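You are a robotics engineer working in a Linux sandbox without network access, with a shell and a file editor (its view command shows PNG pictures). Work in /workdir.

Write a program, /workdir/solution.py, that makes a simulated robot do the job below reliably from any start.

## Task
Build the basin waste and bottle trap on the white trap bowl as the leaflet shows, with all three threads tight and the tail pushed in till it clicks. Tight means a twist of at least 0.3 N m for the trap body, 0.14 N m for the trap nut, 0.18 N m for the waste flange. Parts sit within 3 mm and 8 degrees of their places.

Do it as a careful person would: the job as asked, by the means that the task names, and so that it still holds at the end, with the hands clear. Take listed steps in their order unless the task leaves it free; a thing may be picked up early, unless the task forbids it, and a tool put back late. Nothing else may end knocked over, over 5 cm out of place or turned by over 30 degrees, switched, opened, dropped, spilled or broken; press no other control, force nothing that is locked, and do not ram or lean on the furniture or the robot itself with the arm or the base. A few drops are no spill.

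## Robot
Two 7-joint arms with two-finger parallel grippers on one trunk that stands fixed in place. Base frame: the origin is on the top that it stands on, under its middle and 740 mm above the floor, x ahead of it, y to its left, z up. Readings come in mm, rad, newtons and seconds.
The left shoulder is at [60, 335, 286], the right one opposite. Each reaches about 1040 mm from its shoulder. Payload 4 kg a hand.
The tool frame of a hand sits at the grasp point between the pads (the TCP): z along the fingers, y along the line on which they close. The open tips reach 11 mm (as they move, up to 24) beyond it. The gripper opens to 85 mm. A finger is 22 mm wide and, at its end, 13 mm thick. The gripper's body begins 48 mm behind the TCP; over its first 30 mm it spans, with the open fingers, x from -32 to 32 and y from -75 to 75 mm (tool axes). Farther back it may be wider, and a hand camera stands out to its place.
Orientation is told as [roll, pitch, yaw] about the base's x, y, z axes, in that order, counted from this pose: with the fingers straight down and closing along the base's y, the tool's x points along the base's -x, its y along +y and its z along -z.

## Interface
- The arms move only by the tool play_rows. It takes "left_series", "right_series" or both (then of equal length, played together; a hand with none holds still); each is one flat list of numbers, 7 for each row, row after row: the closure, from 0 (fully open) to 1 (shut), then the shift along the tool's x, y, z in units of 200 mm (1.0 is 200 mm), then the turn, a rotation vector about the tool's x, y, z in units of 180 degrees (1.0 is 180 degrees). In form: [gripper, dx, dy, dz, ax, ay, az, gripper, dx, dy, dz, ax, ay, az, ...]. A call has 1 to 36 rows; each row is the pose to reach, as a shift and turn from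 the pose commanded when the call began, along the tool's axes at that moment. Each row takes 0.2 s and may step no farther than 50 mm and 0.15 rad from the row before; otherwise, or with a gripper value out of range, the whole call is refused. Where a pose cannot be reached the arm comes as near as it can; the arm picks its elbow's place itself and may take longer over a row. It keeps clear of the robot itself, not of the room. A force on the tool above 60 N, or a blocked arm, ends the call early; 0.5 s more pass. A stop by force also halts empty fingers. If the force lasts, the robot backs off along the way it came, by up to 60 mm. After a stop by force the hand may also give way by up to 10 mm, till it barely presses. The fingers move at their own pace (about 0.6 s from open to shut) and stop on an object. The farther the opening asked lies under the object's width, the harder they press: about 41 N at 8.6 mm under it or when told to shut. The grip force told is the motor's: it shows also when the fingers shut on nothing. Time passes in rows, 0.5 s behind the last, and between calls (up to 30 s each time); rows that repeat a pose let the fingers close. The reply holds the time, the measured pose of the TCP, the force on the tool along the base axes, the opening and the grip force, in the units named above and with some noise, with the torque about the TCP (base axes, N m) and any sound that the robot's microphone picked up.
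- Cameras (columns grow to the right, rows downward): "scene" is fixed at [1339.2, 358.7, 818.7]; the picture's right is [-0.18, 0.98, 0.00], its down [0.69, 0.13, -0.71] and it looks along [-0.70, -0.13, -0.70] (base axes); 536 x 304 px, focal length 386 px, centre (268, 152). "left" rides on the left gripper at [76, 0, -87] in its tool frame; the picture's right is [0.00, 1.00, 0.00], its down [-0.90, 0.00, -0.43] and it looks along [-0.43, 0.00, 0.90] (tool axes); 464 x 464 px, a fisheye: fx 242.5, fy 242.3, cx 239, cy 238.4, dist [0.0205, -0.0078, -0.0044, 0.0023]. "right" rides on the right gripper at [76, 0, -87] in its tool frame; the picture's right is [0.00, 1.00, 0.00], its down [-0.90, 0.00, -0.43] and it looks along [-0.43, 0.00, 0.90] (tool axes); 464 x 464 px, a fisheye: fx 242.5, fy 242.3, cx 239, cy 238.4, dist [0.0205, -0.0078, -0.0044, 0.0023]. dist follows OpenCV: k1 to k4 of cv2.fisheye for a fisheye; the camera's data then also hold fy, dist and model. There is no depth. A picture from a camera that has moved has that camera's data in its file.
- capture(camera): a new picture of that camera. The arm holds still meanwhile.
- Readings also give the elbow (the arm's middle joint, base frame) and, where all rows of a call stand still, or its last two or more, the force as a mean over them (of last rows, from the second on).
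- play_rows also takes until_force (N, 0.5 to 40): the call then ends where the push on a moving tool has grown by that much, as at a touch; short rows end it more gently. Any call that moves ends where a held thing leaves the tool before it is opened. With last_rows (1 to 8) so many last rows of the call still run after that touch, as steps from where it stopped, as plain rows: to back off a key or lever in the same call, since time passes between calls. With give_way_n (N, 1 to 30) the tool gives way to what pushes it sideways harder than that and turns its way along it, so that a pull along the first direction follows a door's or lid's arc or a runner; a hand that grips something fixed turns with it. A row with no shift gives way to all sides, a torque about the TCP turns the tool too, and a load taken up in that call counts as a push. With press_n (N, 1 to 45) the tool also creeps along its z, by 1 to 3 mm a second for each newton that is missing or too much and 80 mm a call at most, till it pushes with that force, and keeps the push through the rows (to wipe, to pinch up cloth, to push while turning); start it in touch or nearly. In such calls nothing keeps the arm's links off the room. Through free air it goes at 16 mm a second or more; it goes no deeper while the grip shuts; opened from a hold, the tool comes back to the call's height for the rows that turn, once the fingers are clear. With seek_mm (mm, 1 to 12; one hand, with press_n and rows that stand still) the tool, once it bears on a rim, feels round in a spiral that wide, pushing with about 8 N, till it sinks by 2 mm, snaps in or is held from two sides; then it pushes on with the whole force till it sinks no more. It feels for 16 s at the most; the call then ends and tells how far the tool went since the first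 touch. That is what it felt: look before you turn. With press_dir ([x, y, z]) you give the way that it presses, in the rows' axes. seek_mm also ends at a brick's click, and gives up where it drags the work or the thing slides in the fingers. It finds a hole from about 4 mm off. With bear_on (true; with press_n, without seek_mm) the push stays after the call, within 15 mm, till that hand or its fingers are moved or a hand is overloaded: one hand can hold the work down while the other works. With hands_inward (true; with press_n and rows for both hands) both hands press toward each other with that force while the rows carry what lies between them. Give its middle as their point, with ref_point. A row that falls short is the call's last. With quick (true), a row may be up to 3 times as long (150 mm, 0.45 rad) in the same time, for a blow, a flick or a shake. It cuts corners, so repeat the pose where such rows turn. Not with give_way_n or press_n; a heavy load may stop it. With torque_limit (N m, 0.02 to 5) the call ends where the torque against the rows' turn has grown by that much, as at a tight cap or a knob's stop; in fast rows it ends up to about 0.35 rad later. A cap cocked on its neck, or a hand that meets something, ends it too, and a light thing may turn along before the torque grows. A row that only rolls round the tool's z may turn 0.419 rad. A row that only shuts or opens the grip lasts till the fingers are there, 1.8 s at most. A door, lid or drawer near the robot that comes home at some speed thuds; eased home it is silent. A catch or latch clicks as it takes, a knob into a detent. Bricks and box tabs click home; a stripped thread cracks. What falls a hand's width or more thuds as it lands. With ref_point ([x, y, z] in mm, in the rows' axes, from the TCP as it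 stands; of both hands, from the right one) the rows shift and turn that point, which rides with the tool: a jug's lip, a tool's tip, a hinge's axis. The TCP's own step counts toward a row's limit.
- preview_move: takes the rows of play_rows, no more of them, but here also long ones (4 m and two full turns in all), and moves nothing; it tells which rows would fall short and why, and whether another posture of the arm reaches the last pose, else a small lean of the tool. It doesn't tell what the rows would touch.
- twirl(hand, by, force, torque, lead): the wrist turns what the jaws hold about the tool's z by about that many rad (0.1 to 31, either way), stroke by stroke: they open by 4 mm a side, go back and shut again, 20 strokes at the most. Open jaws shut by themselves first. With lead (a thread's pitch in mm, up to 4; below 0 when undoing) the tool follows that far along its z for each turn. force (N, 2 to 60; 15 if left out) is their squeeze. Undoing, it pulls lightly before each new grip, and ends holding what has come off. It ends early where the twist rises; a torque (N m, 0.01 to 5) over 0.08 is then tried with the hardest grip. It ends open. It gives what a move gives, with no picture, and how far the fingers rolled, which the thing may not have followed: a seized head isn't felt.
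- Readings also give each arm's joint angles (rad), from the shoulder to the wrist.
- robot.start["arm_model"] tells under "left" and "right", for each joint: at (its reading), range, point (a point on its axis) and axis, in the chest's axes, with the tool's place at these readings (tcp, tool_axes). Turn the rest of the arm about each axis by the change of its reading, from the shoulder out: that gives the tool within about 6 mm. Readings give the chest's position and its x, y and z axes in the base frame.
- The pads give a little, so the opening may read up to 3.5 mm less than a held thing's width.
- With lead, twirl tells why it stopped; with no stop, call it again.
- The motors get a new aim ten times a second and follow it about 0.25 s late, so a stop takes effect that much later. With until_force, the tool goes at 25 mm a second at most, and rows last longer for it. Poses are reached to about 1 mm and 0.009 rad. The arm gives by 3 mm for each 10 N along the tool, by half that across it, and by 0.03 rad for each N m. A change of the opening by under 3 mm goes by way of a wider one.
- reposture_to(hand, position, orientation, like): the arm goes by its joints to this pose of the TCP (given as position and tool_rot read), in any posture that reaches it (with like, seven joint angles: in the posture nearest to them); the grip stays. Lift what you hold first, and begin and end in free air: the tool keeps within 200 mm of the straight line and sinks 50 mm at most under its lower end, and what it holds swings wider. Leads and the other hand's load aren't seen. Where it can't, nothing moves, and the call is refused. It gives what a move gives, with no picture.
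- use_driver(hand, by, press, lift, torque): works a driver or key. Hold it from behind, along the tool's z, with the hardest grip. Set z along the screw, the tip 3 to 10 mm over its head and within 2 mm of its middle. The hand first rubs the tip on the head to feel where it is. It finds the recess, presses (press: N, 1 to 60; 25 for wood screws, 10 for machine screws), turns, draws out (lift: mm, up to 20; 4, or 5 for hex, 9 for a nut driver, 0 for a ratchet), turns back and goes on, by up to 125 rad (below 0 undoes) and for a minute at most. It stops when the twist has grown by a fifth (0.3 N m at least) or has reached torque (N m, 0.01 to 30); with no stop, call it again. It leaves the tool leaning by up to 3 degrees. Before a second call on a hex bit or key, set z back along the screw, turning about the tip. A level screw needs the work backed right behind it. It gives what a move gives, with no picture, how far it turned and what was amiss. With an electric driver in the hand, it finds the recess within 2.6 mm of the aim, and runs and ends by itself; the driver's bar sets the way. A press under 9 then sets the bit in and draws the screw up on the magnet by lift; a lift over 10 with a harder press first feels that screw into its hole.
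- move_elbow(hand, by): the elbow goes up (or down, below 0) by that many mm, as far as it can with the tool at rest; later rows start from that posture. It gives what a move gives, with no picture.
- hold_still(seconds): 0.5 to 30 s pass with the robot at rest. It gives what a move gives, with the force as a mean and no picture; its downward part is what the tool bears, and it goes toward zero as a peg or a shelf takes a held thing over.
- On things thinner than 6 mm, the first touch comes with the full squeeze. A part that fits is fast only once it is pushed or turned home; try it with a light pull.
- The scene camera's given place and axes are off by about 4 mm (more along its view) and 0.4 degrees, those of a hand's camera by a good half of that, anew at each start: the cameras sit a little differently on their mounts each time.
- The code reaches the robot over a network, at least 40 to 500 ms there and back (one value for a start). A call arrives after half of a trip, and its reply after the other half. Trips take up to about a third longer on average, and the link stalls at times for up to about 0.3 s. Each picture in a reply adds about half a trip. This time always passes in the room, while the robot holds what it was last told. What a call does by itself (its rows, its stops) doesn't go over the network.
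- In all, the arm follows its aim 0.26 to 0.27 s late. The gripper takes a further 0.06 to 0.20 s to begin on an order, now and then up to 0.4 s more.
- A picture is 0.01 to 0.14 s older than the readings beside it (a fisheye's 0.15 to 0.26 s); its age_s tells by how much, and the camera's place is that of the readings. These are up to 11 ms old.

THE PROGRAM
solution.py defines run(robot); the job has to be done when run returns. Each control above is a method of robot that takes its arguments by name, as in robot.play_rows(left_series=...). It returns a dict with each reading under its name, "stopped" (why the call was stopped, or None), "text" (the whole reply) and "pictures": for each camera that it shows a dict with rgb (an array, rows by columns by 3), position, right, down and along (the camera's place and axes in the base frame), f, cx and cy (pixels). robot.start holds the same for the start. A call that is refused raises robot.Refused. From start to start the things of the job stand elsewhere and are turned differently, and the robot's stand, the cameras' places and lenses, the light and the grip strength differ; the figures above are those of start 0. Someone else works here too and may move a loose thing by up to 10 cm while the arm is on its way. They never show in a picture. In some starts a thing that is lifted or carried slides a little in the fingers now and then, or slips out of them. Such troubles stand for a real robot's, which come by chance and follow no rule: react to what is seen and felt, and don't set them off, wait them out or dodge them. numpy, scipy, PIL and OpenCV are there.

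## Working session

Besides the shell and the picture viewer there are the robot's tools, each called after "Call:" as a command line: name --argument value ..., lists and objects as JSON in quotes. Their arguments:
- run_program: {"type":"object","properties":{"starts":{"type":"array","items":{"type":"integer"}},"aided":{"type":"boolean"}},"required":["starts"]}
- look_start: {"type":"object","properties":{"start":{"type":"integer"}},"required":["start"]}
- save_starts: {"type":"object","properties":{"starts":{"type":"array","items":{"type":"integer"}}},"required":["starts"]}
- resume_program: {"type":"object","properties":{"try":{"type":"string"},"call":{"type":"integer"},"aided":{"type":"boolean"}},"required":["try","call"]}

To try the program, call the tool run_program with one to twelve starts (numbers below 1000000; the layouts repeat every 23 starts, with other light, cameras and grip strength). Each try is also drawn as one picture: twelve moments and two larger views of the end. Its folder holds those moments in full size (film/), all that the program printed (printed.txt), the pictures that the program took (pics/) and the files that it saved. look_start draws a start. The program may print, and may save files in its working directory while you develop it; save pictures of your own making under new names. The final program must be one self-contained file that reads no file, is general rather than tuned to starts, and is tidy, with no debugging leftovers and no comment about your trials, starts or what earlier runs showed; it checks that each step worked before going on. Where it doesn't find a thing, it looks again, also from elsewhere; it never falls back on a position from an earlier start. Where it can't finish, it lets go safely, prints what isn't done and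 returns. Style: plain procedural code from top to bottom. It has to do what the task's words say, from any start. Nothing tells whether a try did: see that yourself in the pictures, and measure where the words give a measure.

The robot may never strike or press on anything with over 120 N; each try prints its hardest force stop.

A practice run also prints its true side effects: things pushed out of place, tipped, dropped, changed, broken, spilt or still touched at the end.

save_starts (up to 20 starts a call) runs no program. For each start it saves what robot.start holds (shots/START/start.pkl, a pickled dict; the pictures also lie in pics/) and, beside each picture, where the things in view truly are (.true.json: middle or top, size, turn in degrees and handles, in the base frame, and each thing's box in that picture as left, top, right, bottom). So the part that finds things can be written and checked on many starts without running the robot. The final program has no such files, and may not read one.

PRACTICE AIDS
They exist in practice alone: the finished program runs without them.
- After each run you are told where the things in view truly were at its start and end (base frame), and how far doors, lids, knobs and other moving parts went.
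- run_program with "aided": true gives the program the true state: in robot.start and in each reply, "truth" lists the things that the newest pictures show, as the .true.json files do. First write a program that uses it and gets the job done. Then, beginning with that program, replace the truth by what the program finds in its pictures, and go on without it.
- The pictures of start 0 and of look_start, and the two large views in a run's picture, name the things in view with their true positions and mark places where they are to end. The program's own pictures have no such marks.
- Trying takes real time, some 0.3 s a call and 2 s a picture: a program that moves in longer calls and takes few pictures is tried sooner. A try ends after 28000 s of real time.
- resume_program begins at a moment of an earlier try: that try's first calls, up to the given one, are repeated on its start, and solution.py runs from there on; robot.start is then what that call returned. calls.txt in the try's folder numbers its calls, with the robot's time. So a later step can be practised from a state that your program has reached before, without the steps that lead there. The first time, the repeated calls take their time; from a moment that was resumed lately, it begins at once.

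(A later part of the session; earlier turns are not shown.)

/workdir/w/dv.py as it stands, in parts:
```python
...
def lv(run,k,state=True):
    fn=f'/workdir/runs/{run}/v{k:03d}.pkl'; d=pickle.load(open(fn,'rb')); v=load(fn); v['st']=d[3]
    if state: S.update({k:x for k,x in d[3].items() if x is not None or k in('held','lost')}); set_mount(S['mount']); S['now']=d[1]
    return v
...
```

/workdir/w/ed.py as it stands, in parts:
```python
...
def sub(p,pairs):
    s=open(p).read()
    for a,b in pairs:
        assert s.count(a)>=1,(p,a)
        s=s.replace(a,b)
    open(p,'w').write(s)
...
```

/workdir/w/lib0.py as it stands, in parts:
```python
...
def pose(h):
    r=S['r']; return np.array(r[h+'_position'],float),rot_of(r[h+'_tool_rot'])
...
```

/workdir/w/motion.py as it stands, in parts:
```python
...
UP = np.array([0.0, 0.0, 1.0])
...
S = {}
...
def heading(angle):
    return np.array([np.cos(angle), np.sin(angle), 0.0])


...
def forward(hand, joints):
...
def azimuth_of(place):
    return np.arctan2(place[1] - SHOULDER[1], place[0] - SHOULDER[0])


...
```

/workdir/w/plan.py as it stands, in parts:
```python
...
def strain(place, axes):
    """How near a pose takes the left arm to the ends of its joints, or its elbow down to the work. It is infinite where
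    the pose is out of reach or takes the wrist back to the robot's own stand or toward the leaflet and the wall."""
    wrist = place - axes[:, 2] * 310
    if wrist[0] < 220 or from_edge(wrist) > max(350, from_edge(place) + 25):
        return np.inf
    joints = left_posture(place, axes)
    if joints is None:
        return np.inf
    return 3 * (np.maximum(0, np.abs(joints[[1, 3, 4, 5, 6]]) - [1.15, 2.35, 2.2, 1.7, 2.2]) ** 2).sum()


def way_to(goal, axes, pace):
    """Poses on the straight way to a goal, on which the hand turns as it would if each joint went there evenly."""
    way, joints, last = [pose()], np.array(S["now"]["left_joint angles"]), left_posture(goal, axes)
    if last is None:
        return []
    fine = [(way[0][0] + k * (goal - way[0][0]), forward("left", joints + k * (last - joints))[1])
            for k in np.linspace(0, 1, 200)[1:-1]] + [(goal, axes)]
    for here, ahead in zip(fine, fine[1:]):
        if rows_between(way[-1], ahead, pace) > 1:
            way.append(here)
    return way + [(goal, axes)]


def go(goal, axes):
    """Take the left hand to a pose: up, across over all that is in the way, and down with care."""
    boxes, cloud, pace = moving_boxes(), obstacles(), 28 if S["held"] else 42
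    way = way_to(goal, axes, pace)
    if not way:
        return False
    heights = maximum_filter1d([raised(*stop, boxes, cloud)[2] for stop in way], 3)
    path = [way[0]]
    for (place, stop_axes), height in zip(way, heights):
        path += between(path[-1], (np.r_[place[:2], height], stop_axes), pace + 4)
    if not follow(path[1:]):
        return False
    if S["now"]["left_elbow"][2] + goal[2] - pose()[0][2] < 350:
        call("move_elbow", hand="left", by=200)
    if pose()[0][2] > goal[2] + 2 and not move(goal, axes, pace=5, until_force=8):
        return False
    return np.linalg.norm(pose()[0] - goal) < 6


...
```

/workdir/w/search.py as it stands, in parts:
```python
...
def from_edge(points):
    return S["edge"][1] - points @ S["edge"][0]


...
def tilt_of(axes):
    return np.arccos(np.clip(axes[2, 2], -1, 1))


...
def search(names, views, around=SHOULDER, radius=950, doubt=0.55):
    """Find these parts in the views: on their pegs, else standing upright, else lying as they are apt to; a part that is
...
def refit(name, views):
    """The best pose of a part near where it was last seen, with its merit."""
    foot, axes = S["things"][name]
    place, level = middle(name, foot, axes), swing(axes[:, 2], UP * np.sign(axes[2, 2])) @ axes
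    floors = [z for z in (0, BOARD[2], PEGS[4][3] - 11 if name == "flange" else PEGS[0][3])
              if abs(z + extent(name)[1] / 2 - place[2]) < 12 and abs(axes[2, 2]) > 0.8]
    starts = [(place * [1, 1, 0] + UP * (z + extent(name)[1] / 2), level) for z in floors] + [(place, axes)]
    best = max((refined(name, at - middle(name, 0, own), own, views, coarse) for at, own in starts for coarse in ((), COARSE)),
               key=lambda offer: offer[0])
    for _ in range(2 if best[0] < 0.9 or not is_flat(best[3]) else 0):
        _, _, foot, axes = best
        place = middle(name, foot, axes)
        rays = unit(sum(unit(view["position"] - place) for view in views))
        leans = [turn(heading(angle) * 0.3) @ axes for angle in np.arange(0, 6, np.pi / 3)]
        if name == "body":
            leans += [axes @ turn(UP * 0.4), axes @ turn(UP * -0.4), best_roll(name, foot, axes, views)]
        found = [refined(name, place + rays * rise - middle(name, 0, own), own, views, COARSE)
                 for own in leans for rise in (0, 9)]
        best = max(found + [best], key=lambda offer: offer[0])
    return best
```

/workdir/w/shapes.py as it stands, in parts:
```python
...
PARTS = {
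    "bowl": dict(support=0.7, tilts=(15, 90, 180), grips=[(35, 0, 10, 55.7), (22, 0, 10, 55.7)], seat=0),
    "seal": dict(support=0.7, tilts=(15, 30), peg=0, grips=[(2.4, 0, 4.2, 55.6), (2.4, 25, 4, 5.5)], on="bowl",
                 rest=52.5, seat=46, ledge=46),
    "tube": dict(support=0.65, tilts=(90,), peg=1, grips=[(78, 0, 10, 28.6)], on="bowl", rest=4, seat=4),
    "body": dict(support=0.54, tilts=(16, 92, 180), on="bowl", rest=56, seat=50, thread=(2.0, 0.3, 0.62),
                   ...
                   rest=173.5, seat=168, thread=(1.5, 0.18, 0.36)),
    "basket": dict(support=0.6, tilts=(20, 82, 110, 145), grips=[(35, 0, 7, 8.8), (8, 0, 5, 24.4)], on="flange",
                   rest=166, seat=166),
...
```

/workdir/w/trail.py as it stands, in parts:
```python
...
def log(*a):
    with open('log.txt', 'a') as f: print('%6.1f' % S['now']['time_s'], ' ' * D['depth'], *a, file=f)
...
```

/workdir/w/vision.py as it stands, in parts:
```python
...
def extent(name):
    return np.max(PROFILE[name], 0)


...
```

```bash
cd /workdir; cat > /tmp/e1.py <<'E'
exec(open('w/ed.py').read())
sub('w/shapes.py',[('grips=[(35, 0, 7, 8.8), (8, 0, 5, 24.4)]','grips=[(35, 0, 7, 8.8), (17, 0, 6, 30.4)]'),('tilts=(20, 82, 110, 145)','tilts=(20, 82, 116, 145)')])
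sub('w/plan.py',[('''    if wrist[0] < 220 or from_edge(wrist) > max(350, from_edge(place) + 25):
''','''    outward = max(0, (wrist - place) @ heading(azimuth_of(place) + np.pi / 2))
    if wrist[0] < 220 or from_edge(wrist) > min(480 - outward, max(350, from_edge(place) + 25)):
'''),
('''    the pose is out of reach or takes the wrist back to the robot's own stand or toward the leaflet and the wall."""''',
'''    the pose is out of reach, takes the wrist back to the robot's stand, or swings the arm toward the leaflet and the wall."""'''),
('''    if S["now"]["left_elbow"][2] + goal[2] - pose()[0][2] < 350:
''','''    elbow = np.array(S["now"]["left_elbow"]) + goal - pose()[0]
    if elbow[2] < 350 or axes[2, 2] > -0.87 and from_edge(elbow) > 450:
'''),
('''    fine = [(way[0][0] + k * (goal - way[0][0]), forward("left", joints + k * (last - joints))[1])
            for k in np.linspace(0, 1, 200)[1:-1]] + [(goal, axes)]
''','''    start, ceiling = way[0][0], [np.inf, np.inf, min(goal[2], way[0][0][2]) if S["held"] else np.inf]
    fine = [(np.minimum(start + k * (goal - start), ceiling), forward("left", joints + k * (last - joints))[1])
            for k in np.linspace(0, 1, 200)[1:-1]] + [(goal, axes)]
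'''),
('''on which the hand turns as it would if each joint went there evenly."""''','''on which the hand turns as it would if each joint went there evenly.
    A part is kept low on the way."""''')])
sub('w/search.py',[('''    starts = [(place * [1, 1, 0] + UP * (z + extent(name)[1] / 2), level) for z in floors] + [(place, axes)]
''','''    levels = [level] + [level * [1, -1, -1]] * (180 in PARTS[name]["tilts"])
    starts = [(place * [1, 1, 0] + UP * (z + extent(name)[1] / 2), own) for z in floors for own in levels] + [(place, axes)]
''')])
E
python3 /tmp/e1.py
cat > w/t49.py <<'E'
# offline refit at every confirm: t49.py runs parts
exec(open('w/dv.py').read())
import re
parts=sys.argv[2].split(',')
_r=refined; ALL=[]
def refined(*a):
    r=_r(*a); ALL.append(r); return r
for d in sorted(glob.glob('runs/%s_start*'%sys.argv[1])):
    run=d[5:]; ks=[]; out=[]
    for l in open(d+'/log.txt'):
        m=re.search(r'look v(\d+)',l)
        if m: ks.append(int(m[1]))
        if re.search(r' (pick|hold_bowl) ',l): ks=[]
        m=re.search(r'confirm (\w+) .*TRUE .* T(\d+)',l)
        if m and m[1] in parts and ks and all(os.path.exists(f'{d}/v{k:03d}.pkl') for k in ks):
            try: V=[lv(run,k) for k in ks]
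            except Exception: continue
            if m[1] not in S['things']: continue
            ALL.clear(); b=refit(m[1],V); t=np.degrees(tilt_of(b[3])); other=max([r[0] for r in ALL if r[3][2,2]*b[3][2,2]<0]+[0])
            if b[0]>0.6: out.append('%s%s %.2f/%.2f%s'%(m[1][0],m[2] if m[2]!='0' else '',b[0],other,' WRONG%.0f'%t if abs(t-int(m[2]))>12 else ''))
    print(run[-3:],'; '.join(out[:9]),flush=True)
E
(timeout 560 python3 w/t49.py 024 nut,flange,cover > /tmp/a0.txt 2>&1 & timeout 560 python3 w/t49.py 026 nut,flange,cover > /tmp/a1.txt 2>&1; wait); cat /tmp/a0.txt /tmp/a1.txt
```

```text
102 n 0.91/0.48; f43 0.87/0.00; f 0.83/0.47; c 1.09/0.25
103 n20 0.94/0.33; n 1.06/0.58; f5 0.88/0.47; f5 0.80/0.46; f 0.87/0.46; f 0.94/0.54; c 0.97/0.29
105 n 0.83/0.46; f 0.78/0.31; c 1.02/0.23
107 n 0.94/0.50; f 1.11/0.46; f 0.88/0.44; c 1.12/0.30; c 1.11/0.24
108 n16 0.97/0.37; n 0.87/0.48; f 0.87/0.40; c 1.02/0.26
109 n 0.94/0.54; f 0.86/0.50; c 1.11/0.26
110 
112 n 0.95/0.52; f 0.84/0.40; c 1.12/0.23
113 n 0.87/0.50; f 0.96/0.45; c 1.16/0.29
t93 n 0.84/0.47; f 0.68/0.35; c 1.03/0.33
t97 n17 0.97/0.33; n 0.96/0.53; f 0.88/0.41; c 1.08/0.38
126 n20 0.87/0.35; n 1.06/0.57; f5 0.70/0.43; f5 0.71/0.46; f5 0.77/0.46; c 1.04/0.26; c180 0.71/0.46
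127 n 0.94/0.50; f 0.98/0.34; f 0.95/0.42; c 0.90/0.29; c180 0.62/0.33
128 
129 n 0.98/0.53; f4 0.84/0.53
130 n 0.86/0.47
131 n16 0.99/0.35; n180 0.94/0.64; n180 0.92/0.70
132 n 0.83/0.47
134 n 0.86/0.46
135 
136 n 0.90/0.48; f 0.87/0.37; c 1.20/0.24
137 n 0.89/0.47; f 0.89/0.36
```

```bash
cd /workdir && ls && ls w | head -100 && cat w/build.sh && wc -l w/{motion,shapes,vision,search,plan,main,trail}.py
```

```text
__pycache__
pics
runs
shots
solution.py
start0
w
a.png
aid.py
aid0.py
aid0t.py
b.png
build.sh
bundle.py
cal.pkl
cal2.pkl
dev.py
dv.py
ed.py
ev.py
kin.py
last.sh
leaf0.png
leaf1.png
leaf2.png
leaf3.png
leaf4.png
leaf5.png
leaf6.png
lg.sh
lg2.sh
lib0.py
lib1.py
main.py
motion.py
ov.py
ov.txt
ov0.png
ov1.png
ov2.png
ov2.py
ov3.png
plan.py
rect.py
search.py
sg.py
shapes.py
show.py
t1.py
t10.py
t11.py
t12.py
t13.py
t14.py
t15.py
t16.py
t17.py
t18.py
t19.py
t2.py
t20.py
t21.py
t22.py
t23.py
t24.py
t25.py
t26.py
t27.py
t28.py
t29.py
t3.py
t30.py
t31.py
t32.py
t33.py
t34.py
t35.py
t36.py
t37.py
t38.py
t39.py
t4.py
t40.py
t41.py
t42.py
t43.py
t44.py
t45.py
t46.py
t47.py
t48.py
t49.py
t5.py
t6.py
t7.py
t8.py
t9.py
tq.py
tq2.py
trail.py
vision.py
vision_old.py
x1.py
x2.py
x3.py
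#!/bin/bash
cd /workdir/w
if [ "$1" = final ]; then cat motion.py shapes.py vision.py search.py plan.py main.py > ../solution.py
else cat motion.py shapes.py vision.py search.py plan.py main.py trail.py $1 > ../solution.py; fi
python3 -m py_compile ../solution.py && wc -l ../solution.py
  182 w/motion.py
   58 w/shapes.py
  309 w/vision.py
  326 w/search.py
  265 w/plan.py
  446 w/main.py
   90 w/trail.py
 1676 total
```

```bash
cd /workdir; cat w/t46.py
```

```text
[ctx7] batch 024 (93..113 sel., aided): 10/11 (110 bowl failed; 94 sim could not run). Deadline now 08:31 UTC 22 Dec
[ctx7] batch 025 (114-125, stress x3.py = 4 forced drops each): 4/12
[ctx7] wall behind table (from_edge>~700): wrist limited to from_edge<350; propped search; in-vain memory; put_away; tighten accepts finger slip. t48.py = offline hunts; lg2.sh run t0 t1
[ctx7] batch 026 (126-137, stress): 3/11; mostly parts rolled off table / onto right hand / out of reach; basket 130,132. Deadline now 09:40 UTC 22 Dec
# random lying parts: grasp -> landing -> path feasibility by tracking IK
exec(open('w/dv.py').read())
def track(path,q):
    lim=np.array(S['model']['left']['range'])+[.02,-.02]; worst=0; wr=1e9
    for p,R in path:
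        for _ in range(6):
            f,r,J=forward('left',q); e=np.r_[(p-f)/300,turn_of(R@r.T)]
            free=np.ones(7)
            for _ in range(2):
                Jf=J*free; st=Jf.T@np.linalg.solve(Jf@Jf.T+1e-4*np.eye(6),e); free*=((q+st>lim[:,0])&(q+st<lim[:,1]))
            q=np.clip(q+st,lim[:,0],lim[:,1])
        worst=max(worst,np.linalg.norm(e)); wr=min(wr,(p-R[:,2]*310)[0])
    return q,worst,wr
def setpose(p,R,q):
    S['now']=dict(S['now'],left_position=list(p),left_tool_rot=list(Rotation.from_matrix(R@TOOL_DOWN).as_euler('xyz'))); S['now']['left_joint angles']=list(q)
REC=[]
def follow(path,hand='left',**o):
    q,w,wr=track(path,np.array(S['now']['left_joint angles'])); REC.append((w,wr,len(path),max(rows_between(a,b,49) for a,b in zip([pose()]+path,path)))); setpose(*path[-1],q); return True
run=sys.argv[1]; rng=np.random.default_rng(int(sys.argv[2])); L=looks(run); S['table']=pickle.load(open(f'runs/{run}/table.pkl','rb'))
if __name__=='__main__':
  for it in range(int(sys.argv[3])):
    name=rng.choice(sys.argv[4:]); k=[k for k,n,_ in L if n==name][0]; lv(run,k); S['held']=None; S['closure']=dict(left=0,right=1); S['things'].pop(name,None); REC.clear()
    while 1:
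        c=np.array([rng.uniform(290,650),rng.uniform(0,330),0]); tilt=np.radians({'tail':82,'basket':82}.get(name,90)); a=rng.uniform(-np.pi,np.pi)
        own=swing(UP,heading(a)*np.sin(tilt)+UP*np.cos(tilt))
        if name=='body': own=np.stack([np.cross(UP,own[:,2])*rng.choice([-1,1]),UP*0,own[:,2]],1); own[:,1]=np.cross(own[:,2],own[:,0])
        foot=c+UP*(standing_height(name,tilt)+ground(c))-middle(name,0,own); P=foot+bulk(name)@own.T
        if from_edge(c)>30 and (P[:,2]-ground(P)).min()>-1 and cKDTree(obstacles()).query(P)[0].min()>3 and rest_odds(name,foot,own)==1: break
    S['things'][name]=foot,own; t0=time.time(); g=best_grasp(name); s='%s (%.0f,%.0f) @%4.0f '%(name,c[0],c[1],np.degrees(a))
    if not g: print(s,'NO GRASP'); continue
    go(standoff(name,*g[:2]),g[1]); move(g[0],g[1]); S['now']['left_width']=g[2]; note_held(name,*S['things'].pop(name)); shift(30*unit(UP-g[1][:,2]))
    pitch=np.degrees(np.arccos(-S['held'][2][2,2])); s+='lean %.0f pitch %.0f '%(np.degrees(np.arccos(-g[1][2,2])),pitch)
    f=landing(work_spots() if name=='bowl' else free_spots(),1.4)
    if not f: print(s,'NO LANDING'); continue
    go(f[0]+UP*25,f[1]); s+='-> (%.0f,%.0f) rest tilt %.0f'%(f[0][0],f[0][1],np.degrees(tilt_of(held_pose()[1])))
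    S['held']=None; go(np.array([480.0, 300, 300]), tool(np.pi))
    print(s,'err',' '.join('%.2f'%r[0] for r in REC),'wx %.0f'%min(r[1] for r in REC),'step %.2f'%max(r[3] for r in REC),'j3 %.1f'%S['now']['left_joint angles'][2],'t%.0f'%(time.time()-t0))
```

```bash
cd /workdir && w/build.sh && timeout 500 python3 w/t46.py 024_start102 1 20 tube tail body basket bowl nut
```

```text
1676 ../solution.py
body (402,140) @ 118 lean 27 pitch 67 -> (455,244) rest tilt 0 err 0.00 0.00 0.00 0.00 0.00 0.00 0.00 wx 266 step 1.00 j3 0.5 t2
body (465,324) @ 166 lean 24 pitch 72 -> (457,317) rest tilt 0 err 0.00 0.00 0.00 0.00 0.00 0.00 0.00 wx 297 step 1.00 j3 0.7 t2
bowl (485,91) @-122 lean 52 pitch 38 -> (404,35) rest tilt 0 err 0.00 0.00 0.00 0.00 0.00 0.00 0.00 wx 260 step 1.00 j3 -0.0 t1Traceback (most recent call last):
  File "/workdir/w/motion.py", line 60, in call
    reply = getattr(S["robot"], name)(**arguments)
                    ~^^^^^^^^^
KeyError: 'robot'

During handling of the above exception, another exception occurred:

Traceback (most recent call last):
  File "/workdir/w/t46.py", line 31, in <module>
    go(standoff(name,*g[:2]),g[1]); move(g[0],g[1]); S['now']['left_width']=g[2]; note_held(name,*S['things'].pop(name)); shift(30*unit(UP-g[1][:,2]))
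    ~~^^^^^^^^^^^^^^^^^^^^^^^^^^^^
  File "/workdir/w/plan.py", line 107, in go
    call("move_elbow", hand="left", by=200)
    ~~~~^^^^^^^^^^^^^^^^^^^^^^^^^^^^^^^^^^^
  File "/workdir/w/motion.py", line 61, in call
    except S["robot"].Refused as refusal:
           ~^^^^^^^^^
KeyError: 'robot'
```

```bash
cd /workdir && cat w/motion.py w/plan.py
```

```text
from functools import lru_cache
from itertools import product

import numpy as np
import cv2
from scipy.ndimage import maximum_filter1d
from scipy.spatial import cKDTree
from scipy.spatial.transform import Rotation

UP = np.array([0.0, 0.0, 1.0])
TOOL_DOWN = np.diag([-1.0, 1.0, -1.0])
SHOULDER = np.array([60.0, 335.0, 286.0])
S = {}


def unit(v):
    v = np.asarray(v, float)
    return v / (np.linalg.norm(v) + 1e-12)


def turn(vector):
    return Rotation.from_rotvec(vector).as_matrix()


def turn_of(matrix):
    return Rotation.from_matrix(matrix).as_rotvec()


def heading(angle):
    return np.array([np.cos(angle), np.sin(angle), 0.0])


def swing(a, b):
    """The shortest turn that takes direction a to direction b."""
    c = np.cross(a, b)
    return turn(unit(c) * np.arctan2(np.linalg.norm(c), np.dot(a, b)))


def tool(yaw, back=UP):
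    """Tool axes for a yaw, with the wrist in direction `back` from the fingers."""
    return swing(UP, unit(back)) @ turn(UP * yaw) @ TOOL_DOWN


def yaw_of(axes):
    level = swing(-axes[:, 2], UP) @ axes
    return np.arctan2(-level[1, 0], -level[0, 0])


def wrap(angle):
    return (angle + np.pi) % (2 * np.pi) - np.pi


def tip_reach(width):
    return np.interp(width, [0, 18, 30, 43, 56, 68, 85], [24.2, 24.1, 23.6, 22.1, 19.9, 16.8, 10.8])


def call(name, **arguments):
    """Work a control and note its readings. A call that is refused counts as one that was stopped."""
    try:
        reply = getattr(S["robot"], name)(**arguments)
    except S["robot"].Refused as refusal:
        return {"stopped": str(refusal)}
    S["now"].update(reply)
    S["heard"] += "".join(line for line in reply["text"].splitlines() if line.startswith("heard"))
    return reply


def pose(hand="left"):
    now = S["now"]
    axes = Rotation.from_euler("xyz", now[hand + "_tool_rot"]).as_matrix() @ TOOL_DOWN
    return np.array(now[hand + "_position"], float), axes


def forward(hand, joints):
    model = S["model"][hand]
    rot, shift, axes, points = np.eye(3), S["chest"], [], []
    for axis, point, angle in zip(model["axis"], model["point"], joints - model["at"]):
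        axes.append(rot @ axis)
        points.append(rot @ point + shift)
        step = cv2.Rodrigues(unit(axis) * angle)[0]
        shift = rot @ (point - step @ point) + shift
        rot = rot @ step
    place = rot @ model["tcp"] + shift
    jacobian = np.vstack([np.cross(axes, place - np.array(points)).T / 300, np.array(axes).T])
    return place, rot @ np.array(model["tool_axes"]).T, jacobian


def inverse(hand, place, axes, seed):
    joints = np.array(seed, float)
    limits = np.array(S["model"][hand]["range"]) + [0.12, -0.12]
    limits[3] += [0.2, 0.1]
    for _ in range(40):
        p, r, jacobian = forward(hand, joints)
        error = np.r_[(place - p) / 300, turn_of(axes @ r.T)]
        size = np.linalg.norm(error)
        if size < 2e-3:
            return joints
        step = jacobian.T @ np.linalg.solve(jacobian @ jacobian.T + 2e-3 * np.eye(6), error * min(1, 0.4 / size))
        joints = np.clip(joints + step, limits[:, 0], limits[:, 1])
    return None


def azimuth_of(place):
    return np.arctan2(place[1] - SHOULDER[1], place[0] - SHOULDER[0])


def roll_for(place, axes):
    """About where the left wrist's last joint stands at this pose."""
    return wrap(np.pi + azimuth_of(place) - yaw_of(axes))


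def left_posture(place, axes):
    seed = [-azimuth_of(place), 0.7, 0, 1.3, 0, 1.0, np.clip(roll_for(place, axes), -2.7, 2.7)]
    return inverse("left", place, axes, seed)


def reposture(hand, place, axes, like):
    """Take an arm to a pose by its joints. Tells whether it went."""
    angles = Rotation.from_matrix(axes @ TOOL_DOWN).as_euler("xyz")
    return like is not None and not call("reposture_to", hand=hand, position=np.array(place, float).tolist(),
                                         orientation=angles.tolist(), like=np.array(like, float).tolist())["stopped"]


def play(hand, path, **options):
    start, axes = pose(hand)
    rows = []
    for place, rot in path:
        rows += [S["closure"][hand], *(axes.T @ (place - start) / 200), *(turn_of(axes.T @ rot) / np.pi)]
    return call("play_rows", **{hand + "_series": [float(v) for v in rows]}, **options)


def rows_between(first, second, pace):
    """How many rows it takes from one pose to another."""
    return max(np.linalg.norm(second[0] - first[0]) / pace, np.linalg.norm(turn_of(second[1] @ first[1].T)) / 0.138)


def between(first, second, pace):
    """Even steps on the straight way from one pose to another."""
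    count, spin = int(rows_between(first, second, pace)) + 1, turn_of(second[1] @ first[1].T)
    return [(first[0] + k * (second[0] - first[0]), turn(spin * k) @ first[1]) for k in np.arange(1, count + 1) / count]


def follow(path, hand="left", **options):
    """Play a path in as few calls as may be. Tells whether it ran to its end."""
    while path:
        axes = pose(hand)[1]
        count = 1
        while count < min(36, len(path)) and np.linalg.norm(turn_of(axes.T @ path[count][1])) < 2.95:
            count += 1
        if play(hand, path[:count], **options)["stopped"]:
            return False
        if len(path) > count and np.linalg.norm(pose(hand)[0] - path[count - 1][0]) > 8:
            return False
        path = path[count:]
    return True


def move(place, axes=None, hand="left", pace=40.0, **options):
    axes = pose(hand)[1] if axes is None else axes
    return follow(between(pose(hand), (np.array(place, float), axes), pace), hand, **options)


def settle(place, axes):
    for _ in range(3):
        p, r = pose()
        if np.linalg.norm(p - place) < 0.5 and np.linalg.norm(turn_of(r.T @ axes)) < 0.01:
            return
        move(place, axes)


def shift(vector, hand="left", pace=40.0, **options):
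    return move(pose(hand)[0] + vector, None, hand, pace, **options)


def jaws(width, hand="left"):
    S["closure"][hand] = float(np.clip(1 - width / 85.3, 0, 1))
    rest(hand)
    return S["now"][hand + "_width"]


def rest(hand="left"):
    play(hand, [pose(hand)])


SPARE = 14.0


def arm_boxes(width):
    """The gripper with its camera, the block opposite and the wrist."""
    more = [((30, -18, -125), (99, 18, -85)), ((-61, -40, -135), (-30, 40, -98)), ((-48, -48, -330), (48, 48, -125))]
    return np.vstack([hand_boxes(width), more])


def box_points(boxes, count):
    steps = np.stack(np.meshgrid(*[np.linspace(0, 1, count)] * 3), -1).reshape(-1, 3)
    return (boxes[:, None, 0] + steps * (boxes[:, None, 1] - boxes[:, None, 0])).reshape(-1, 3)


def moving_boxes():
    """The left gripper as it is now, with the part that it holds."""
    boxes = arm_boxes(85 * (1 - S["closure"]["left"]) if not S["held"] else S["now"]["left_width"])
    if S["held"]:
        name, foot, axes = S["held"]
        points = foot + bulk(name) @ axes.T
        boxes = np.vstack([boxes, [(points.min(0), points.max(0))]])
    return boxes


def obstacles(but=None):
    """Points on all that stands up from the table: parts, the leaflet and the right hand."""
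    clouds = [foot + bulk(name) @ axes.T for name, foot, axes in known() if name != but]
    if "body" in S["stack"]:
        clouds += [S["stack"]["body"][0] + bulk("body")[400::3] @ turn(UP * roll) for roll in np.arange(0, 6, 0.7)]
    if "leaflet" in S:
        u, v = (grid.ravel() for grid in np.meshgrid(np.linspace(-1, 1, 36), np.linspace(0, 1, 28)))
        clouds.append(S["leaflet"][0] + (np.c_[u, v - 0.5, v] * LEAFLET) @ S["leaflet"][1].T)
    place, axes = pose("right")
    clouds.append(place + box_points(arm_boxes(S["now"]["right_width"]), 5) @ axes.T)
    return np.vstack(clouds)


def clearance(place, axes, boxes, cloud):
    local = (cloud - place) @ axes
    local = local[(np.abs(local[:, :2]) < 135).all(1), None]
    return np.maximum(boxes[:, 0] - local, local - boxes[:, 1]).max(2).min(initial=35)


def sunk(place, axes, boxes):
    """How far these boxes reach into the table, the board or a peg."""
    points = place + box_points(boxes, 4) @ axes.T
    return (ground(points, 1.0) - points[:, 2]).max()


def raised(place, axes, boxes, cloud):
    """The lowest place at or over this one where the hand is clear of everything. The empty hand keeps above all loose
    parts; a part is carried no higher than need be."""
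    tops = [(foot + bulk(name) @ own.T)[:, 2].max() for name, (foot, own) in S["things"].items()]
    floor = max(tops + [58]) + 12
    if S["held"] and len(known()) == len(PARTS) - 1:
        floor = PEGS[-1][3] + 10
    place = place + UP * max(0, floor - place[2] - (box_points(boxes, 2) @ axes[2]).min())
    while clearance(place, axes, boxes, cloud) < 14:
        place = place + UP * 7
    return place


def strain(place, axes):
    """How near a pose takes the left arm to the ends of its joints, or its elbow down to the work. It is infinite where
    the pose is out of reach, takes the wrist back to the robot's stand, or swings the arm toward the leaflet and the wall."""
    wrist = place - axes[:, 2] * 310
    outward = max(0, (wrist - place) @ heading(azimuth_of(place) + np.pi / 2))
    if wrist[0] < 220 or from_edge(wrist) > min(480 - outward, max(350, from_edge(place) + 25)):
        return np.inf
    joints = left_posture(place, axes)
    if joints is None:
        return np.inf
    return 3 * (np.maximum(0, np.abs(joints[[1, 3, 4, 5, 6]]) - [1.15, 2.35, 2.2, 1.7, 2.2]) ** 2).sum()


def way_to(goal, axes, pace):
    """Poses on the straight way to a goal, on which the hand turns as it would if each joint went there evenly.
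    A part is kept low on the way."""
    way, joints, last = [pose()], np.array(S["now"]["left_joint angles"]), left_posture(goal, axes)
    if last is None:
        return []
    start, ceiling = way[0][0], [np.inf, np.inf, min(goal[2], way[0][0][2]) if S["held"] else np.inf]
    fine = [(np.minimum(start + k * (goal - start), ceiling), forward("left", joints + k * (last - joints))[1])
            for k in np.linspace(0, 1, 200)[1:-1]] + [(goal, axes)]
    for here, ahead in zip(fine, fine[1:]):
        if rows_between(way[-1], ahead, pace) > 1:
            way.append(here)
    return way + [(goal, axes)]


def go(goal, axes):
    """Take the left hand to a pose: up, across over all that is in the way, and down with care."""
    boxes, cloud, pace = moving_boxes(), obstacles(), 28 if S["held"] else 42
    way = way_to(goal, axes, pace)
    if not way:
        return False
    heights = maximum_filter1d([raised(*stop, boxes, cloud)[2] for stop in way], 3)
    path = [way[0]]
    for (place, stop_axes), height in zip(way, heights):
        path += between(path[-1], (np.r_[place[:2], height], stop_axes), pace + 4)
    if not follow(path[1:]):
        return False
    elbow = np.array(S["now"]["left_elbow"]) + goal - pose()[0]
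    if elbow[2] < 350 or axes[2, 2] > -0.87 and from_edge(elbow) > 450:
        call("move_elbow", hand="left", by=200)
    if pose()[0][2] > goal[2] + 2 and not move(goal, axes, pace=5, until_force=8):
        return False
    return np.linalg.norm(pose()[0] - goal) < 6


def view_pose(target, yaw, height):
    """A safe pose over a target, leaning outward or inward no more than the arm's reach asks."""
    boxes, cloud = moving_boxes(), obstacles()
    for lean in np.arange(0, 0.85, 0.1) * np.sign(np.linalg.norm((target - SHOULDER)[:2]) - 450):
        back = UP * np.cos(lean) - heading(azimuth_of(target)) * np.sin(lean)
        axes = tool(yaw, back)
        place = raised(target + back * (height - target[2]) / back[2], axes, boxes, cloud)
        if strain(place, axes) < np.inf:
            return place, axes
    return None


def side_view(name, yaw):
    """A pose from which a part is in plain view, well to the side of this yaw."""
    place = middle(name, *S["things"][name])
    solids = [solid for other in known() if other[0] != name for solid in pieces(*other)]
    points = S["things"][name][0] + bulk(name)[::10] @ S["things"][name][1].T
    choices = []
    for spin in (-1.5, 1.5, -2.2, 2.2, -0.9, 0.9):
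        found = view_pose(place, yaw + spin, points[:, 2].max() + 65)
        if found:
            covered = hidden(found[0] + found[1] @ CAMERA_PLACE, points, solids).mean()
            choices.append((8 * covered + abs(abs(spin) - 1.6) + 0.2 * roll_for(*found) ** 2, found))
    return min(choices, key=lambda choice: choice[0])[1] if choices else None


def grasp_choices(name):
    """Ways to take a part as (cost, tool axes, point between the pads, depth, width), the cheapest first."""
    foot, own = S["things"][name]
    axis, now = own[:, 2], pose()[1]
    level = np.array([0.0, 1, 0]) if is_flat(own) else unit(np.cross(UP, axis))
    choices = []
    for angle in np.arange(24) * np.pi / 12:
        closing = turn(axis * angle) @ level
        for pitch in np.arange(-32, 33) / 12 if abs(closing[2]) < 0.5 else ():
            along = turn(closing * pitch) @ -axis
            if along[2] < -0.45:
                axes = np.stack([np.cross(closing, along), closing, along], 1)
                roll = abs(roll_for(foot, axes))
                cost = (pitch != 0) + pitch ** 2 + 0.8 * np.arccos(min(1, -along[2])) ** 2 + 2 * closing[2] ** 2
                cost += 0.02 * roll + max(0, roll - 1.8) ** 2 + 0.05 * min(1, np.linalg.norm(axes - now))
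                for rank, (height, off, depth, width) in enumerate(PARTS[name]["grips"]):
                    extra = 0.3 * rank + 1.0 * (rank > 0 and pitch == 0) + 1.5 * (off > 0)
                    choices.append((cost + extra, axes, foot + axis * height + closing * off, depth, width))
    return sorted(choices, key=lambda choice: choice[0])


def standoff(name, place, axes):
    """The pose from which the open fingers go straight in: 25 mm short of the part."""
    points = (S["things"][name][0] + bulk(name) @ S["things"][name][1].T - place) @ axes
    return place + axes[:, 2] * (points[:, 2].min() - 45)


def best_grasp(name):
    """The best way to take a part as (place, axes, width), or None."""
    foot, own = S["things"][name]
    cloud, itself = obstacles(name), foot + bulk(name) @ own.T
    best = np.inf, None
    for cost, axes, contact, depth, width in grasp_choices(name):
        if cost >= best[0]:
            break
        boxes = np.vstack([arm_boxes(width + 2), hand_boxes(width + SPARE)])
        place = contact + axes[:, 2] * (depth - tip_reach(width))
        rise = max(0, sunk(place, axes, boxes) + 0.3 + 1.5 * (1 + axes[2, 2]))
        aside = np.clip(rise / axes[2, 0], -6, 6) if abs(axes[2, 0]) > 0.15 else 0
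        place = place + axes[:, 0] * aside + UP * (rise - aside * axes[2, 0])
        across, _, deep = (contact - place) @ axes
        covered = tip_reach(width) - deep
        if abs(across) > 8 or covered < (1.2 if extent(name)[1] < 10 else 3) or clearance(place, axes, boxes, itself) < 0:
            continue
        room = clearance(place, axes, boxes, cloud)
        cost += 0.05 * abs(across) + 0.1 * (depth - covered) + 0.015 * max(0, 12 - room) ** 2
        if room > -0.5 and cost < best[0]:
            ready = standoff(name, place, axes)
            cost += max(strain(p, axes) for p in (place, ready, ready + UP * max(0, 150 - ready[2])))
            if cost < best[0]:
                best = cost, (place, axes, width)
    return best[1]


def plain_table(spot, radius):
    near = (np.linalg.norm(MAP - spot, axis=2) < radius) & (from_edge(MAP) > 8)
    return (S["table"][near] > 0.3).mean() > 0.97


def free_spots():
    """Places with room to stand a part: those on the board first, and of these the nearest to the hand."""
    cloud = obstacles()
    cloud = cloud[cloud[:, 2] < 200]
    spots = MAP[::5, ::5].reshape(-1, 3)
    reach = np.linalg.norm((spots - SHOULDER)[:, :2], axis=1)
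    spots = spots[(reach > 330) & (reach < 660) & (from_edge(spots) > 70) & (beyond_leaflet(spots) > 70)
                  & (beyond_board(spots) < 120)]
    around = spots[:, None] + [radius * heading(angle) for radius in (15, 32) for angle in np.arange(0, 6, 0.5)]
    height = ground(around, 8)
    even = (height.max(1) == height.min(1)) & (height[:, 0] <= BOARD[2])
    spots = spots[even] + UP * height[even, :1]
    room = cKDTree(cloud[:, :2]).query(spots[:, :2])[0]
    cost = np.linalg.norm(spots - pose()[0], axis=1) + 150 * (spots[:, 2] == 0)
    cost += 8 * np.maximum(0, 85 - room) + 3 * np.maximum(0, 130 - from_edge(spots))
    return [spots[k] for k in np.argsort(cost)[:120] if room[k] > 45 and (spots[k, 2] or plain_table(spots[k], 50))]


def landing(spots, most):
    """A pose that stands the held part on one of these spots, upright or as nearly so as the hand can and may lean."""
    name, foot, own = S["held"]
    boxes = np.vstack([arm_boxes(S["now"]["left_width"]), hand_boxes(S["now"]["left_width"] + SPARE)])
    cloud = obstacles()
    pitch = np.arccos(np.clip(-own[2, 2], -1, 1))
    for lean in np.arange(min(pitch, max(0, most)), -0.01, -0.1):
        for spot in spots[:12]:
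            choices = []
            for roll in np.arange(-2.4, 2.5, 0.3):
                level = tool(np.pi + azimuth_of(spot) - roll)
                axes = turn(unit(np.cross(level @ own[:, 2], UP)) * lean) @ level
                place = spot + UP * standing_height(name, pitch - lean) - axes @ middle(name, foot, own)
                drop = max(0, sunk(place, axes, boxes))
                place = place + UP * drop
                room = clearance(place, axes, boxes, cloud)
                if room > 8 and (drop < 5 or lean < 0.1):
                    inward = axes[:, 2] @ -heading(azimuth_of(spot))
                    choices.append((0.1 * abs(roll) + inward - 0.03 * room, place, axes))
            for _, place, axes in sorted(choices, key=lambda choice: choice[0]):
                if all(strain(place + UP * up, axes) < 0.3 for up in (0, 140)):
                    return place, axes
    return None


def holding_pose(spot):
    """The pose in which the right hand holds the bowl at this spot, from beyond the table's edge."""
    inward = turn(UP * np.radians(-7)) @ -S["edge"][0]
    along = inward * np.cos(np.radians(13)) - UP * np.sin(np.radians(13))
    closing = np.cross(inward, UP)
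    return spot * [1, 1, 0] + UP * 27 - inward * 7, np.stack([np.cross(closing, along), closing, along], 1)


def right_posture(place, axes):
    return inverse("right", place, axes, [0.03, 1.34, -0.28, 1.49, 2.16, -1.27, -0.43])


def work_spots():
    """Free places along the table's edge, between the arms, where the right hand can hold the bowl; the best first."""
    between = np.array([410.0, 30, 0])
    between += S["edge"][0] * (from_edge(between) - 79)
    cloud = obstacles("bowl")
    cloud = cloud[from_edge(cloud) > 0]
    spots = []
    for along in np.arange(-90, 91, 15):
        spot = between + along * np.cross(UP, S["edge"][0])
        room = np.linalg.norm((cloud - spot)[:, :2], axis=1).min()
        if room > 60 and plain_table(spot, 50) and right_posture(*holding_pose(spot)) is not None:
            spots.append((abs(along) + 3 * max(0, 105 - room), spot))
    return [spot for _, spot in sorted(spots, key=lambda choice: choice[0])]
```

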